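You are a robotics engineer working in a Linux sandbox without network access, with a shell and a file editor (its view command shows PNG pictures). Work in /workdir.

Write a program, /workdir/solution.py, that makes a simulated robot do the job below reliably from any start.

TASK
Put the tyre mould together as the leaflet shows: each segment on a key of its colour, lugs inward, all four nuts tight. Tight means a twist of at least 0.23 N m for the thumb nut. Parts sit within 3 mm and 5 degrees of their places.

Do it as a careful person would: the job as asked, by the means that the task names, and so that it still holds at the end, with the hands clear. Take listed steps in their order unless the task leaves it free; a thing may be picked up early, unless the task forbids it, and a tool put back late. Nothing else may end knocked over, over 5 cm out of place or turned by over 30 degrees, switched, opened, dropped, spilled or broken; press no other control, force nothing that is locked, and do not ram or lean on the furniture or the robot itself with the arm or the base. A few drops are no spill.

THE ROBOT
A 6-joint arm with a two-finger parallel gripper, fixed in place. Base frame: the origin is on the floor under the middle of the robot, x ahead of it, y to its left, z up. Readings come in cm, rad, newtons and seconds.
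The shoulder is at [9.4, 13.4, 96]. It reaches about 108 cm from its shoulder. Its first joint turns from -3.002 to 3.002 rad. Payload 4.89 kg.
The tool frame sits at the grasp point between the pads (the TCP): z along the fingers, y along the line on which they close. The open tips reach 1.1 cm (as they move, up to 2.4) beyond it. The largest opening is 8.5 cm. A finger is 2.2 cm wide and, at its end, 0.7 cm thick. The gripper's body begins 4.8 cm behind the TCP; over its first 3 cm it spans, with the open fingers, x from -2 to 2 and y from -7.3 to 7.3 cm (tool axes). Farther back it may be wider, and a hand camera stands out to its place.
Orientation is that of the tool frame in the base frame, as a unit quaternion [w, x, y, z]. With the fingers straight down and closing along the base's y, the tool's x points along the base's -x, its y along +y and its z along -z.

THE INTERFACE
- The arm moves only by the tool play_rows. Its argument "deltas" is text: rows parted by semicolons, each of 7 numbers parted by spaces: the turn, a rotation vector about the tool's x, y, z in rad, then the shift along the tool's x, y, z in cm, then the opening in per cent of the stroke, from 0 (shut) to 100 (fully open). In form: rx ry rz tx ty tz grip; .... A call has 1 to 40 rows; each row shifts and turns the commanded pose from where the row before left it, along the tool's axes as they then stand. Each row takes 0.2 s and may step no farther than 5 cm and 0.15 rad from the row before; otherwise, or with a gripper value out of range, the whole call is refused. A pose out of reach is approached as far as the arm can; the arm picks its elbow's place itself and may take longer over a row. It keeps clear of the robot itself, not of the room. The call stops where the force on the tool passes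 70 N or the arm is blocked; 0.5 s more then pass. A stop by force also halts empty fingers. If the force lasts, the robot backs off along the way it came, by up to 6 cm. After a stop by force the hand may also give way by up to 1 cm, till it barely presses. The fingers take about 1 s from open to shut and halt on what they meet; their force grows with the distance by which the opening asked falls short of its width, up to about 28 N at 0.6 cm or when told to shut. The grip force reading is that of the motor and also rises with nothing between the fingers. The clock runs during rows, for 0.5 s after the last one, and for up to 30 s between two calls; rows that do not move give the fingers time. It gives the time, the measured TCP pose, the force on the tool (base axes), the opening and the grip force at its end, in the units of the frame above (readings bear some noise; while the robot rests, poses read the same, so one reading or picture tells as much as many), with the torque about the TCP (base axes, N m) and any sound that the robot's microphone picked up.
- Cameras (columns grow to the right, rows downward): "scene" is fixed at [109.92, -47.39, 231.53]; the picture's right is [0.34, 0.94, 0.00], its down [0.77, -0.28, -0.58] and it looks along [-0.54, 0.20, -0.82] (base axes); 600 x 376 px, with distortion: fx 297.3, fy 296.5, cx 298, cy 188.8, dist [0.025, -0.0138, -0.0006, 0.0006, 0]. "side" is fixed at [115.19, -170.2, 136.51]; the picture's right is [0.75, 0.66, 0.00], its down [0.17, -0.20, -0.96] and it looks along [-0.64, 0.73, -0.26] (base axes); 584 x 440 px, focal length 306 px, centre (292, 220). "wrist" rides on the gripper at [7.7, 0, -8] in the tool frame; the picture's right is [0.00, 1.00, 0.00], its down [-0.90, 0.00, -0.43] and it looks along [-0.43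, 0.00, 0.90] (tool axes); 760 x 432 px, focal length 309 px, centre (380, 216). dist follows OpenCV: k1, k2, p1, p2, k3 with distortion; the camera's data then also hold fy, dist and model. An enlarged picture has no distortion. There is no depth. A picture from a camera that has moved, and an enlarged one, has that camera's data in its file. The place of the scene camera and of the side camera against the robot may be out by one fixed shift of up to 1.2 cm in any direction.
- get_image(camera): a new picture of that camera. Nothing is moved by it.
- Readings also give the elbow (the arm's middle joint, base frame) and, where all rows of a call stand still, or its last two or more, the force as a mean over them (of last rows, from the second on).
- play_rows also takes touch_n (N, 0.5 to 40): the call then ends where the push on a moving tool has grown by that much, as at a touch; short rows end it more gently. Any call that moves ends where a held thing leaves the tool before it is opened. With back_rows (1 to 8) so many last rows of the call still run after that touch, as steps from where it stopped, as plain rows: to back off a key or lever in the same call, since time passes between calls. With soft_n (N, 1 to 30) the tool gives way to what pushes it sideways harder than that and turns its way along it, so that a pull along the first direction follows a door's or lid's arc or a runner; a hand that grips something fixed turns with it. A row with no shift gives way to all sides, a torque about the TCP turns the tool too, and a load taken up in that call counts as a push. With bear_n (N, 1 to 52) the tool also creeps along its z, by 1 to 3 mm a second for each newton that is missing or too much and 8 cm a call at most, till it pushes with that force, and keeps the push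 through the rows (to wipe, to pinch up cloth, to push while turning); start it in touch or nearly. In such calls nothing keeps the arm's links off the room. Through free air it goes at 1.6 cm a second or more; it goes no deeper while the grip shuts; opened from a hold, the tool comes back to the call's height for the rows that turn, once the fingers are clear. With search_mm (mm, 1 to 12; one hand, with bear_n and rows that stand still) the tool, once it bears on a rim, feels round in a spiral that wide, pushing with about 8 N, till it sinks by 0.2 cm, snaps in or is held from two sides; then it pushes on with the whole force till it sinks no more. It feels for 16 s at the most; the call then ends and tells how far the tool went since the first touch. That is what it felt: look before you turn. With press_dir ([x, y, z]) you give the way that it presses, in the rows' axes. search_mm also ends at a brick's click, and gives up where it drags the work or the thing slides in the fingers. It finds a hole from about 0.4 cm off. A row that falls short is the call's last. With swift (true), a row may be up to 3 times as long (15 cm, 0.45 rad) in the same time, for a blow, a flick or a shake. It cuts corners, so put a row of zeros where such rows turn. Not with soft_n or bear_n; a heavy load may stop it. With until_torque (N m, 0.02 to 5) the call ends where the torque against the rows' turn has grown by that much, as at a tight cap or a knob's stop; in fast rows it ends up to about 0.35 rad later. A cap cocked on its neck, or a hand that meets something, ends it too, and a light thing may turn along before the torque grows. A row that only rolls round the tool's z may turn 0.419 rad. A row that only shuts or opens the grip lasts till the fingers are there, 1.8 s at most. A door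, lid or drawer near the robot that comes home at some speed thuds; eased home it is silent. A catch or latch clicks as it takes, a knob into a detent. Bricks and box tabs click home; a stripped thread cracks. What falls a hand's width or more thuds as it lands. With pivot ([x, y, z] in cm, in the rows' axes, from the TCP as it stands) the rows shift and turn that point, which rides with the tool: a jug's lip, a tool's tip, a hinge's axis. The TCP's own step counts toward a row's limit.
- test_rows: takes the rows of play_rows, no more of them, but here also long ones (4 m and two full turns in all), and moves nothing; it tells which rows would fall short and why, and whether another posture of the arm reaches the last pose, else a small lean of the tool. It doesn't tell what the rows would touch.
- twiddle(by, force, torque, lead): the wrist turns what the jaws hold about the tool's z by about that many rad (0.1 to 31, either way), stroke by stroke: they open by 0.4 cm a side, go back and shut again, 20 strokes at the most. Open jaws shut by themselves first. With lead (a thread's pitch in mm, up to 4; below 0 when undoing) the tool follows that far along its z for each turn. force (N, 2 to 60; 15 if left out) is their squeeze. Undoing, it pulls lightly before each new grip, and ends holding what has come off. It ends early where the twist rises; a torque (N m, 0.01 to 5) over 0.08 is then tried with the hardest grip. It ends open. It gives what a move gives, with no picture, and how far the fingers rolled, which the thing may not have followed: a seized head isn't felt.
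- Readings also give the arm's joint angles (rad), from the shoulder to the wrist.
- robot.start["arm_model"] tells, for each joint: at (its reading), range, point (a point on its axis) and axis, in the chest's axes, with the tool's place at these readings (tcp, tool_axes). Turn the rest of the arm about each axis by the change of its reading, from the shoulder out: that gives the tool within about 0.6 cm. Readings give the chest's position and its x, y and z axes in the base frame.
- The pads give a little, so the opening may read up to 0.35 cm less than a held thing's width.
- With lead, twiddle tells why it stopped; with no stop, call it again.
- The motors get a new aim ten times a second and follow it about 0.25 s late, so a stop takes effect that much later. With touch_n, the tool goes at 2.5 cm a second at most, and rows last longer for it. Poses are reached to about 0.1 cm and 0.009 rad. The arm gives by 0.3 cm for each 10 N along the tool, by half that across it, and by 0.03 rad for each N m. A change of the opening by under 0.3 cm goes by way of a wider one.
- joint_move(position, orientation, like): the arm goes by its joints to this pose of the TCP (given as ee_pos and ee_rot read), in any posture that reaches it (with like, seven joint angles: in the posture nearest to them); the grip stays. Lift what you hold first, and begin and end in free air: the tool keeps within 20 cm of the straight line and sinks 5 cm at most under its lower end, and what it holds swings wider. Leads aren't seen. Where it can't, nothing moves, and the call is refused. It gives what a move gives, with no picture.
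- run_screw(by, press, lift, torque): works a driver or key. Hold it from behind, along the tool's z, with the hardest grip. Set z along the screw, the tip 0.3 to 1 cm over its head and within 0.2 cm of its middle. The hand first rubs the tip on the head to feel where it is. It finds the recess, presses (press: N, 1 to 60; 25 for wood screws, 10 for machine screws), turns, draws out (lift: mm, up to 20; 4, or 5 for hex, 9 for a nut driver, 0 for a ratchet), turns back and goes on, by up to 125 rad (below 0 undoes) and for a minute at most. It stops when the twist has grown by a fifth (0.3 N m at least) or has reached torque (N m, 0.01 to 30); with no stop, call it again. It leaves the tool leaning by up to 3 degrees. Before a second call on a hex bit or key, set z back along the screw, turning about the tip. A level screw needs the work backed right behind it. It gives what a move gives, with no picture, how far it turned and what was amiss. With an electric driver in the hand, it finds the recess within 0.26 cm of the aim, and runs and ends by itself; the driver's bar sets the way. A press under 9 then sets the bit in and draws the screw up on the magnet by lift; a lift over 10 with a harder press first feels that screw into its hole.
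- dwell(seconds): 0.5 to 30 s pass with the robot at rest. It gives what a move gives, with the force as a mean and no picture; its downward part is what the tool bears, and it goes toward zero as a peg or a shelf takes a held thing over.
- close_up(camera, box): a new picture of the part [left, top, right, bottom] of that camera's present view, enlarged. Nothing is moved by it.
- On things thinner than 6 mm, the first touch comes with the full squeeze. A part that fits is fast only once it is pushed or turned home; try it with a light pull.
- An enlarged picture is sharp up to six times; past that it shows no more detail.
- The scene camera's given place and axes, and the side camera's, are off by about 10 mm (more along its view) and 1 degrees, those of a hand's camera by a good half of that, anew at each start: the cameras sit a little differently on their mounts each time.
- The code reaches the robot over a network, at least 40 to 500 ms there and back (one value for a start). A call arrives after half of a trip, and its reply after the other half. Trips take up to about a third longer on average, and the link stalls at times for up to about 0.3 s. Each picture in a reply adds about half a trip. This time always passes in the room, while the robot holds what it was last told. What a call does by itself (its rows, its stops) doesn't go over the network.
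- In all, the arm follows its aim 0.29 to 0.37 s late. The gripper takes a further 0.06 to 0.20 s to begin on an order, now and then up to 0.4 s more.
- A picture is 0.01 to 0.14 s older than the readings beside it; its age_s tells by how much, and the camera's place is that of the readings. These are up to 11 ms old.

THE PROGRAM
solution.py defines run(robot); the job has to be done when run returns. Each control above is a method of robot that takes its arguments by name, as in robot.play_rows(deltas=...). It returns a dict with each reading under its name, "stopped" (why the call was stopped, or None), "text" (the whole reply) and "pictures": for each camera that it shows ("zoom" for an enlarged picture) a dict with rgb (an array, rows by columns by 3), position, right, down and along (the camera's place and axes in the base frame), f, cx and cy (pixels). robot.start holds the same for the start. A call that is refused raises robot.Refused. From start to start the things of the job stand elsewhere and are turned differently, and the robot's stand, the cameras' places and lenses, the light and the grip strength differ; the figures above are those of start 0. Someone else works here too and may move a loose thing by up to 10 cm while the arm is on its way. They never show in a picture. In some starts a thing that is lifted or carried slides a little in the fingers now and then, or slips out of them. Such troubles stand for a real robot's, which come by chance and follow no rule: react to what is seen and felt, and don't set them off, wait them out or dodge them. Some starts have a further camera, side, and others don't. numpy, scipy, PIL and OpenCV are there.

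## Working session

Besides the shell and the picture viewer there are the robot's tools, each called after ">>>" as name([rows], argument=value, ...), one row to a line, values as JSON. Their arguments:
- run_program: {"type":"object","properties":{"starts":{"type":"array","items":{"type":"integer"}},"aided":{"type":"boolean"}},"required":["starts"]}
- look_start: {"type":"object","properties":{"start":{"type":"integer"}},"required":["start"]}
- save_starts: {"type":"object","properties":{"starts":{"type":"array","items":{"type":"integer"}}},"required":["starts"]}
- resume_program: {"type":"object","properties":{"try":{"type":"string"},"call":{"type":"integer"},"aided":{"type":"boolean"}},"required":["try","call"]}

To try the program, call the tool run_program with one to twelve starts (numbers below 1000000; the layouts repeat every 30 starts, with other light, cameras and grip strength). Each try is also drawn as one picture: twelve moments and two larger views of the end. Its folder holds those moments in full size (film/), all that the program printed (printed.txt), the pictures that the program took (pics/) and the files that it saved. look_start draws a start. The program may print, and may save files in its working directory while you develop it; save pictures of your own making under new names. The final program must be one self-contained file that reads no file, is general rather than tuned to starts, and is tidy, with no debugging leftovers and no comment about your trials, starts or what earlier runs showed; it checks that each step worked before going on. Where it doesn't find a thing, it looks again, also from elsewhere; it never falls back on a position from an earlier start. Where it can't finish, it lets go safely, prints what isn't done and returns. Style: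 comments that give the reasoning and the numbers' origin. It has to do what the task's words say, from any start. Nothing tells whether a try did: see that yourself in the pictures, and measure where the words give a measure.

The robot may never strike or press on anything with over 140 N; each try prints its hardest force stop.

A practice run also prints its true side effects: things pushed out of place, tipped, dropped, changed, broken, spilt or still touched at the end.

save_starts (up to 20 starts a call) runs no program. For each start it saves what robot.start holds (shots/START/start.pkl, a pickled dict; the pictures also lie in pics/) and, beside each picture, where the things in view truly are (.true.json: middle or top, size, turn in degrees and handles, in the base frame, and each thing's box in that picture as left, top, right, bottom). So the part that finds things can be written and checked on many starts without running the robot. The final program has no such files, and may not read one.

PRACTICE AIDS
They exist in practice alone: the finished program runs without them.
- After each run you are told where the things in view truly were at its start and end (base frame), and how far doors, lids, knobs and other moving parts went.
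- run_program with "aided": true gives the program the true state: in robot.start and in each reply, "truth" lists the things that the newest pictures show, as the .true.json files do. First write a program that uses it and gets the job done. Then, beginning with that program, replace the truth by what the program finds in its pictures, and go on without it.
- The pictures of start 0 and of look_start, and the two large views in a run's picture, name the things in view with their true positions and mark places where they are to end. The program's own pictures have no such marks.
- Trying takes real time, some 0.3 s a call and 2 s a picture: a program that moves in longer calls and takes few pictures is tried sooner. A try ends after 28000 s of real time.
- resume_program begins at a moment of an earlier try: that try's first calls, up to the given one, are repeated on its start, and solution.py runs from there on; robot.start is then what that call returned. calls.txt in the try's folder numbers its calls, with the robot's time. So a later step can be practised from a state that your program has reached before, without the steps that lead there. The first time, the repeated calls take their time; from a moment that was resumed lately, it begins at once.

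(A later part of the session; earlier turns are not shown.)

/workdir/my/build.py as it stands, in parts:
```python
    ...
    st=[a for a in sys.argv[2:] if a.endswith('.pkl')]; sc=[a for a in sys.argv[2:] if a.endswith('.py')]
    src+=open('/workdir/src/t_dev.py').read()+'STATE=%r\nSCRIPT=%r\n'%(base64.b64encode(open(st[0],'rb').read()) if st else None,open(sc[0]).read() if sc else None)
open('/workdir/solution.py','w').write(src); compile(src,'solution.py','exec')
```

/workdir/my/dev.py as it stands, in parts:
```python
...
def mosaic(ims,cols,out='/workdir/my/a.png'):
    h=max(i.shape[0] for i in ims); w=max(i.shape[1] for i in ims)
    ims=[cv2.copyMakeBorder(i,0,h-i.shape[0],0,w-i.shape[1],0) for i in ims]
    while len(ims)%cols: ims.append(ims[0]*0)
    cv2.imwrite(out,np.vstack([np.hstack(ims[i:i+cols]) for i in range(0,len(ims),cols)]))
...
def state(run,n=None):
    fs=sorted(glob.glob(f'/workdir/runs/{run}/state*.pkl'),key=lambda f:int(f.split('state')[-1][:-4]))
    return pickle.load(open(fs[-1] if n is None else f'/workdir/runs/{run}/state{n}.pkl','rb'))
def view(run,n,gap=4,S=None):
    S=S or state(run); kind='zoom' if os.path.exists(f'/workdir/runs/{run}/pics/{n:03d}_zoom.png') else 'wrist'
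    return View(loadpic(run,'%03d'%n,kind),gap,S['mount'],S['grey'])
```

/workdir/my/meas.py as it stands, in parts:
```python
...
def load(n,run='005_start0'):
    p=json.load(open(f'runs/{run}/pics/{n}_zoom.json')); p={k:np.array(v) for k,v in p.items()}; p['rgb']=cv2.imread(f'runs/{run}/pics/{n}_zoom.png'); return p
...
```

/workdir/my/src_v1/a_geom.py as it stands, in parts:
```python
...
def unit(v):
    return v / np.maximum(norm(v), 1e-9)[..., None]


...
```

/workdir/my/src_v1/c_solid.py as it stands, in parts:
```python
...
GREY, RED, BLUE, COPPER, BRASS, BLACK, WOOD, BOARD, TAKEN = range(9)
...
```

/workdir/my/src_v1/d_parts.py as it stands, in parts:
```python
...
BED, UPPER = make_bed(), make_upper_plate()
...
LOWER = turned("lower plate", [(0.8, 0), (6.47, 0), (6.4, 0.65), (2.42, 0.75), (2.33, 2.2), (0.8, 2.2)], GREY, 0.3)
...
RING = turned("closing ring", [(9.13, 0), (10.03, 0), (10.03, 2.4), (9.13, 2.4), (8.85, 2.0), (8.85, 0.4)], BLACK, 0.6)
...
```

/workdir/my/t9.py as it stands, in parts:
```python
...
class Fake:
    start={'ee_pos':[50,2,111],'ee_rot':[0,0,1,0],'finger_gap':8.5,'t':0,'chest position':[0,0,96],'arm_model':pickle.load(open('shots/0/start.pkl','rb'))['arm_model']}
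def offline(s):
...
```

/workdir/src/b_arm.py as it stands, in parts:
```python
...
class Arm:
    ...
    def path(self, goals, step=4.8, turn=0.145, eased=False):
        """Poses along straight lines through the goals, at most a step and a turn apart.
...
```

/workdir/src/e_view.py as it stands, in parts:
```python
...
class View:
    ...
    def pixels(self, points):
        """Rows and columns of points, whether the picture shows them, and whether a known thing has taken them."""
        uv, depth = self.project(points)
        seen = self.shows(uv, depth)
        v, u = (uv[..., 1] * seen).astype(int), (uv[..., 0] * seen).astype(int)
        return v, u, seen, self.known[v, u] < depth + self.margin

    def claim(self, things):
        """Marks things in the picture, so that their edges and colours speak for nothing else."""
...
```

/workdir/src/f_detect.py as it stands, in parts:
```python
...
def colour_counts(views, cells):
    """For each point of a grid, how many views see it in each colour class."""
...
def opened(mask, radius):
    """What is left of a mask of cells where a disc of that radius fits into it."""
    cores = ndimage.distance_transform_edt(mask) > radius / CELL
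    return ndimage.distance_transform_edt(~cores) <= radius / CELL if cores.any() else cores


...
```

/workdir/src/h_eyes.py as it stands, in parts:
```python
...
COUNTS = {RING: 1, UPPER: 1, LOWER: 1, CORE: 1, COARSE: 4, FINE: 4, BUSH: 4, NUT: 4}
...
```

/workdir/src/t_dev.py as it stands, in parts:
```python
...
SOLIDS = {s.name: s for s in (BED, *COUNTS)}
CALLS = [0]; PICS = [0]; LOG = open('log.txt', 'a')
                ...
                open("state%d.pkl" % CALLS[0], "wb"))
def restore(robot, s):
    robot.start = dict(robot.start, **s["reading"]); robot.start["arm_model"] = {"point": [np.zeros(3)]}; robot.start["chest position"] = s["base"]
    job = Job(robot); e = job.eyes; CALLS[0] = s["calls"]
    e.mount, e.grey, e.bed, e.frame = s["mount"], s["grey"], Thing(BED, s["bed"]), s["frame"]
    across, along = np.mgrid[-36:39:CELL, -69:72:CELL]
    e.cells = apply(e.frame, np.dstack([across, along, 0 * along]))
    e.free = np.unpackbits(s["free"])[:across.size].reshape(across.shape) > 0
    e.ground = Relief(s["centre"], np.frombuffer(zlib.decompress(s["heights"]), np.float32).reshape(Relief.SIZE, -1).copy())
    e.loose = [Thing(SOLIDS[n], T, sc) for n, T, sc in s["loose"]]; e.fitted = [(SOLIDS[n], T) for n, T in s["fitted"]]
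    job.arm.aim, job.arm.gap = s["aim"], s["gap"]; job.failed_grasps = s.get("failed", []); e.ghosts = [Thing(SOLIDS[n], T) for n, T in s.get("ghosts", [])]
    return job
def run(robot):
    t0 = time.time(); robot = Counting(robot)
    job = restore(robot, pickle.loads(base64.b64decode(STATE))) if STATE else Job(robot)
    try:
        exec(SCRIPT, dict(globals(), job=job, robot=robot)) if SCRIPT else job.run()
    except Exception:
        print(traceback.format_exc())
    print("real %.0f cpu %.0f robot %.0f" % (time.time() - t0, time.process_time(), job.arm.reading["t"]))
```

View /workdir/runs/014_start1/film.png

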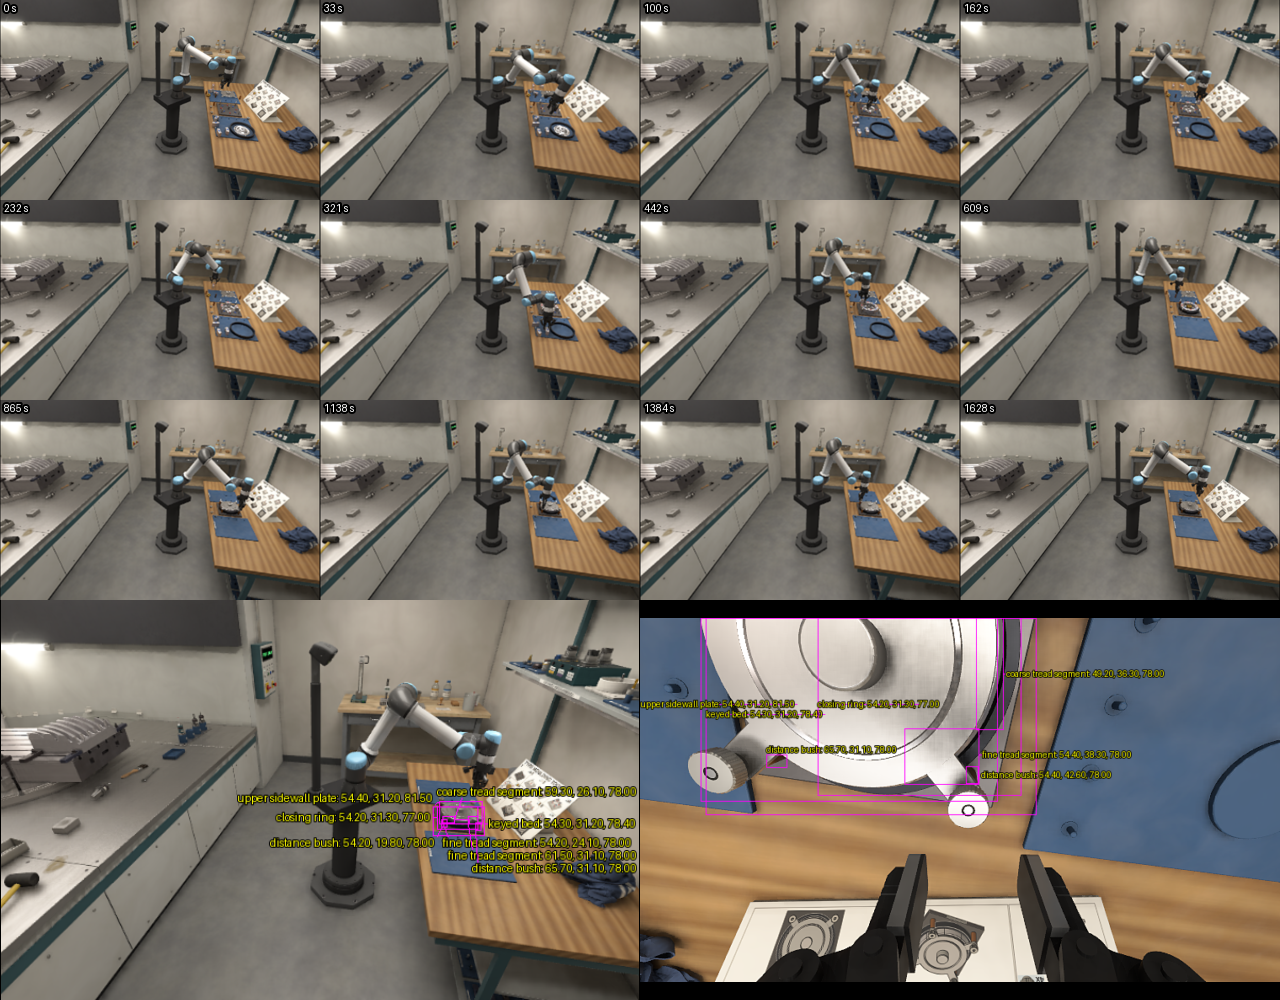

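```bash
cd /workdir; grep found runs/014_start2/log.txt | grep -E "segment" | head -9 | cut -c1-90; ls runs/014_start0/pics/*.png | xargs -n1 basename | sed -n '14,40p' | tr '\n' ' '; ls runs/014_start2/pics/*.png | xargs -n1 basename | head -14 | tr '\n' ' '; sed -n '/^#112/,/^#134/p;/^#189/,/^#215/p;/^#364/,/^#446/p' runs/014_start4/log.txt | grep -v -E "bed:|feel|hold:|grip:|inf$" | cut -c1-120
```

```text
#26   found coarse segment [11.59 88.2  76.31] tilt 1 score 0.52
#26   found coarse segment [14.42 71.82 77.09] tilt 2 score 0.43
#26   found coarse segment [27.26 71.7  77.12] tilt 1 score 0.37
#26   found fine segment [76.87 68.3  77.62] tilt 91 score 0.37
#26   found fine segment [79.45 12.68 76.89] tilt 10 score 0.37
#26   found fine segment [74.13 73.16 77.18] tilt 90 score 0.34
#26   found coarse segment [20.05 65.98 77.07] tilt 10 score 0.33
#26   found fine segment [69.64 46.45 77.14] tilt 2 score 0.32
#215   found fine segment [80.6  72.47 76.55] tilt 87 score 0.34
025_wrist.png 028_wrist.png 030_wrist.png 033_zoom.png 044_wrist.png 045_zoom.png 054_zoom.png 057_zoom.png 068_wrist.png 069_zoom.png 081_zoom.png 083_zoom.png 097_zoom.png 099_zoom.png 102_zoom.png 104_wrist.png 106_wrist.png 108_wrist.png 111_wrist.png 113_wrist.png 115_wrist.png 117_wrist.png 119_wrist.png 122_zoom.png 132_wrist.png 133_zoom.png 144_zoom.png 000_scene.png 000_side.png 000_wrist.png 002_wrist.png 004_zoom.png 007_zoom.png 009_zoom.png 011_zoom.png 014_wrist.png 016_wrist.png 018_wrist.png 020_wrist.png 023_wrist.png 025_wrist.png #112     placed: off [-0.07  0.02  0.  ] turned [-0.36  0.23  0.02] score 0.58
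#112 coarse segment
#112   TROUBLE the hand finds no way to the coarse segment [40.85 33.64 87.3 ]
#119   gone coarse segment [58.51 79.19 76.99]
#119   gone fine segment [63.29 59.32 76.56]
#135   found coarse segment [39.73 62.8  77.12] tilt 2 score 0.41
#135   found fine segment [51.69 23.18 77.09] tilt 3 score 0.32
#135 coarse segment
#135   pick: cost 1.1 opening 4.4 [39.73 62.8  77.12] lean 2 t 246.4
#137     inspect: moved [ 0.02  0.03 -0.03] tilt 2.1 score 0.61 judged 0.61
#157     placed: off [-0.06 -0.   -0.  ] turned [0.42 0.15 0.03] score 0.64
#157 fine segment
#157   pick: cost 4.5 opening 4.4 [51.69 23.18 77.09] lean 16 t 308.9
#159     inspect: moved [-0.03  0.05 -0.02] tilt 3.3 score 0.67 judged 0.64
#179     placed: off [-0.02 -0.01 -0.  ] turned [-0.09  0.67 -0.42] score 0.61
#179 fine segment
#179   pick: cost 5.0 opening 4.4 [58.6   7.6  77.03] lean 13 t 347.0
#181     inspect: moved [ 0.29  0.2  -0.05] tilt 2.2 score 0.51 judged 0.54
#189   TROUBLE stopped in row 8: the held thing left the tool; the commanded pose is now the measured one [57.4   9.24 8
#189   TROUBLE stopped in row 8: the held thing left the tool; the commanded pose is now the measured one [57.4   9.24 8
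#197   found fine segment [57.91  7.9  77.01] tilt 11 score 0.45
#197   found fine segment [57.91  7.9  77.01] tilt 11 score 0.45
#197 fine segment
#197 fine segment
#197   pick: cost 5.0 opening 4.4 [57.91  7.9  77.01] lean 13 t 373.2
#197   pick: cost 5.0 opening 4.4 [57.91  7.9  77.01] lean 13 t 373.2
#199     inspect: moved [ 0.3   0.12 -0.02] tilt 2.4 score 0.53 judged 0.38
#199     inspect: moved [ 0.3   0.12 -0.02] tilt 2.4 score 0.53 judged 0.38
#219     placed: off [-0.04 -0.03  0.  ] turned [0.14 0.2  0.2 ] score 0.59
#219     placed: off [-0.04 -0.03  0.  ] turned [0.14 0.2  0.2 ] score 0.59
#219 fine segment
#219 fine segment
#219   pick: cost 5.1 opening 4.4 [51.01  5.43 76.29] lean 17 t 413.3
#219   pick: cost 5.1 opening 4.4 [51.01  5.43 76.29] lean 17 t 413.3
#221     inspect: moved [ 0.09  0.07 -0.11] tilt 2.0 score 0.62 judged 0.60
#221     inspect: moved [ 0.09  0.07 -0.11] tilt 2.0 score 0.62 judged 0.60
#241     placed: off [-0.09  0.01  0.  ] turned [-0.1   0.76  0.49] score 0.65
#241     placed: off [-0.09  0.01  0.  ] turned [-0.1   0.76  0.49] score 0.65
#241 fine segment
#241 fine segment
#241   pick: cost 5.3 opening 4.4 [68.84  1.56 77.05] lean 17 t 448.0
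#241   pick: cost 5.3 opening 4.4 [68.84  1.56 77.05] lean 17 t 448.0
#243     inspect: moved [0.   0.04 0.04] tilt 0.6 score 0.58 judged 0.40
#243     inspect: moved [0.   0.04 0.04] tilt 0.6 score 0.58 judged 0.40
#263     placed: off [-0.08 -0.05  0.02] turned [ 0.01  0.17 -0.02] score 0.53
#263     placed: off [-0.08 -0.05  0.02] turned [ 0.01  0.17 -0.02] score 0.53
#263 bead core
#263 bead core
#263   pick: cost 1.1 opening 6.9 [22.48 36.43 75.72] lean 13 t 483.3
#263   pick: cost 1.1 opening 6.9 [22.48 36.43 75.72] lean 13 t 483.3
#265     inspect: moved [ 0.02  0.01 -0.02] tilt 13.4 score 0.72 judged 0.62
#265     inspect: moved [ 0.02  0.01 -0.02] tilt 13.4 score 0.72 judged 0.62
#283     placed: off [ 0.01 -0.   -0.03] turned [ 0.01 -0.07 -0.  ] score 0.73
#283     placed: off [ 0.01 -0.   -0.03] turned [ 0.01 -0.07 -0.  ] score 0.73
#283 closing ring
#283 closing ring
#283   pick: cost 1.1 opening 2.7 [74.93 19.91 76.09] lean 0 t 513.6
#283   pick: cost 1.1 opening 2.7 [74.93 19.91 76.09] lean 0 t 513.6
#285     inspect: moved [ 0.03  0.01 -0.02] tilt 0.2 score 0.71 judged 0.57
#285     inspect: moved [ 0.03  0.01 -0.02] tilt 0.2 score 0.71 judged 0.57
#304     placed: off [-0.05  0.03  0.09] turned [ 0.47 -0.19 -0.21] score 0.77
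#304     placed: off [-0.05  0.03  0.09] turned [ 0.47 -0.19 -0.21] score 0.77
#304 bush
#304 bush
#304   pick: cost 1.7 opening 3.3 [57.97 48.33 76.32] lean 0 t 547.1
#304   pick: cost 1.7 opening 3.3 [57.97 48.33 76.32] lean 0 t 547.1
#306     inspect: moved [ 0.01  0.04 -0.04] tilt 0.1 score 0.77 judged 0.61
#306     inspect: moved [ 0.01  0.04 -0.04] tilt 0.1 score 0.77 judged 0.61
#324     placed: off [-0.01 -0.03  0.07] turned [ 0.14 -0.08 -0.  ] score 0.75
#324     placed: off [-0.01 -0.03  0.07] turned [ 0.14 -0.08 -0.  ] score 0.75
#324 bush
#324 bush
#324   pick: cost 2.0 opening 3.3 [18.62 46.73 77.1 ] lean 0 t 581.0
#324   pick: cost 2.0 opening 3.3 [18.62 46.73 77.1 ] lean 0 t 581.0
#326     inspect: moved [ 0.12  0.13 -0.35] tilt 0.6 score 0.79 judged 0.58
#326     inspect: moved [ 0.12  0.13 -0.35] tilt 0.6 score 0.79 judged 0.58
#344     placed: off [-0.01  0.03  0.1 ] turned [-0.18 -0.09  0.01] score 0.69
#344     placed: off [-0.01  0.03  0.1 ] turned [-0.18 -0.09  0.01] score 0.69
#344 bush
#344 bush
#344   pick: cost 2.8 opening 3.3 [ 1.08 54.92 76.3 ] lean 1 t 615.7
#344   pick: cost 2.8 opening 3.3 [ 1.08 54.92 76.3 ] lean 1 t 615.7
#346     inspect: moved [ 0.   -0.01 -0.03] tilt 0.4 score 0.66 judged 0.53
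#346     inspect: moved [ 0.   -0.01 -0.03] tilt 0.4 score 0.66 judged 0.53
#364     placed: off [-0.    0.02  0.02] turned [-0.1  -0.02  0.01] score 0.77
#364     placed: off [-0.    0.02  0.02] turned [-0.1  -0.02  0.01] score 0.77
#364     placed: off [-0.    0.02  0.02] turned [-0.1  -0.02  0.01] score 0.77
#364 bush
#364 bush
#364 bush
#364   aside: bush [0. 0. 1.] cost 59.6
#364   aside: bush [0. 0. 1.] cost 59.6
#364   aside: bush [0. 0. 1.] cost 59.6
#364   aside: bush [1. 0. 0.] cost 59.4
#364   aside: bush [1. 0. 0.] cost 59.4
#364   aside: bush [1. 0. 0.] cost 59.4
#364   aside: bush [-1. -0. -0.] cost 59.4
#364   aside: bush [-1. -0. -0.] cost 59.4
#364   aside: bush [-1. -0. -0.] cost 59.4
#364   TROUBLE the hand finds no way to the bush [46.   50.38 87.76]
#364   TROUBLE the hand finds no way to the bush [46.   50.38 87.76]
#364   TROUBLE the hand finds no way to the bush [46.   50.38 87.76]
#371   gone bush [91.29 47.32 74.79]
#371   gone bush [91.29 47.32 74.79]
#371   gone bush [91.29 47.32 74.79]
#387   found bush [33.98 47.36 77.12] tilt 0 score 0.50
#387   found bush [33.98 47.36 77.12] tilt 0 score 0.50
#387   found bush [33.98 47.36 77.12] tilt 0 score 0.50
#387 bush
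#387 bush
#387 bush
#387   pick: cost 2.2 opening 3.3 [33.98 47.36 77.12] lean 0 t 681.3
#387   pick: cost 2.2 opening 3.3 [33.98 47.36 77.12] lean 0 t 681.3
#387   pick: cost 2.2 opening 3.3 [33.98 47.36 77.12] lean 0 t 681.3
#389     inspect: moved [ 0.1   0.08 -0.36] tilt 0.6 score 0.80 judged 0.55
#389     inspect: moved [ 0.1   0.08 -0.36] tilt 0.6 score 0.80 judged 0.55
#389     inspect: moved [ 0.1   0.08 -0.36] tilt 0.6 score 0.80 judged 0.55
#397   TROUBLE stopped in row 8: the held thing left the tool; the commanded pose is now the measured one [34.42 47.01 8
#397   TROUBLE stopped in row 8: the held thing left the tool; the commanded pose is now the measured one [34.42 47.01 8
#397   TROUBLE stopped in row 8: the held thing left the tool; the commanded pose is now the measured one [34.42 47.01 8
#421   found bush [90.93 40.88 76.01] tilt 69 score 0.39
#421   found bush [90.93 40.88 76.01] tilt 69 score 0.39
#421   found bush [90.93 40.88 76.01] tilt 69 score 0.39
#421 bush
#421 bush
#421 bush
#421   pick: cost 4.4 opening 3.3 [90.93 40.88 76.01] lean 61 t 730.5
#421   pick: cost 4.4 opening 3.3 [90.93 40.88 76.01] lean 61 t 730.5
#421   pick: cost 4.4 opening 3.3 [90.93 40.88 76.01] lean 61 t 730.5
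#423     inspect: moved [-0.13  0.01 -0.  ] tilt 69.1 score 0.01 judged 0.00
#423     inspect: moved [-0.13  0.01 -0.  ] tilt 69.1 score 0.01 judged 0.00
#423     inspect: moved [-0.13  0.01 -0.  ] tilt 69.1 score 0.01 judged 0.00
#423   TROUBLE the bush is not where it was [90.59 35.49 82.8 ]
#423   TROUBLE the bush is not where it was [90.59 35.49 82.8 ]
#423   TROUBLE the bush is not where it was [90.59 35.49 82.8 ]
#446   found bush [98.61 39.48 78.11] tilt 58 score 0.23
#446   found bush [98.61 39.48 78.11] tilt 58 score 0.23
#446   found bush [98.61 39.48 78.11] tilt 58 score 0.23
#446 bush
#446 bush
#446   TROUBLE the hand finds no way to the bush [ 45.5   27.25 100.28]
#446   TROUBLE the hand finds no way to the bush [ 45.5   27.25 100.28]
#453 bush
#453 bush
#453   TROUBLE the hand finds no way to the bush [88.82 31.84 94.97]
#453   TROUBLE the hand finds no way to the bush [88.82 31.84 94.97]
#460 bush
#460 bush
#460   TROUBLE the hand finds no way to the bush [88.9  32.01 95.03]
#460   TROUBLE the hand finds no way to the bush [88.9  32.01 95.03]xargs: basename: terminated by signal 13
```

```bash
cd /workdir; cat >> my/dev.py <<'EOF'
def pics(run): return sorted(int(os.path.basename(f)[:3 if os.path.basename(f)[3]=='_' else 4]) for f in glob.glob(f'/workdir/runs/{run}/pics/*.png') if not os.path.basename(f).startswith('000'))
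class FakeRobot:
    start={'ee_pos':[50,2,111],'ee_rot':[0,0,1,0],'finger_gap':8.5,'t':0,'chest position':[0,0,96],'arm_model':pickle.load(open('/workdir/shots/0/start.pkl','rb'))['arm_model']}
def jobof(run,n=None):
    g=dict(globals()); src=open('/workdir/src/t_dev.py').read(); exec(src[src.index('def restore'):src.index('def run(')],g)
    import zlib; g.update(zlib=zlib,CALLS=[0],SOLIDS={s.name:s for s in (BED,*COUNTS)})
    return g['restore'](FakeRobot(),state(run,n))
def first(run): return min(int(f.split('state')[-1][:-4]) for f in glob.glob(f'/workdir/runs/{run}/state*.pkl'))
EOF
cat > my/t13.py <<'EOF'
exec(open('/workdir/my/dev.py').read())
ims=[]
for run in ['014_start0','014_start2','014_start4']:
    job=jobof(run,first(run)); e=job.eyes; S=state(run,first(run))
    V=[view(run,n,8.5,S) for n in pics(run)[5:13]]
    for v in V: v.margin=500; v.claim([e.bed]+[t for t in e.loose if t.solid in (RING,UPPER,LOWER)])
    c=colour_counts(V,e.cells); share=c[...,WOOD:].sum(2)/np.maximum(c.sum(2),1)
    wide=opened(c[...,WOOD:].sum(2)<=0.2*c.sum(2),5.5)
    im=cv2.cvtColor((share*255).astype(np.uint8),cv2.COLOR_GRAY2BGR); im[wide,2]=200
    rgb=np.zeros((*share.shape,3)); w=np.zeros(share.shape)+1e-6
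    for v in V:
        vv,uu,seen,_=v.pixels(e.cells); k=seen*unit(v.eye-e.cells)[...,2]**30; rgb+=v.rgb[vv,uu]*k[...,None]; w+=k
    ims+=[cv2.resize(i[::-1,::-1],None,fx=1.4,fy=1.4) for i in ((rgb/w[...,None])[...,::-1].astype(np.uint8),im)]
mosaic(ims,2)
EOF
python3 my/t13.py
```

```text
(no output)
```

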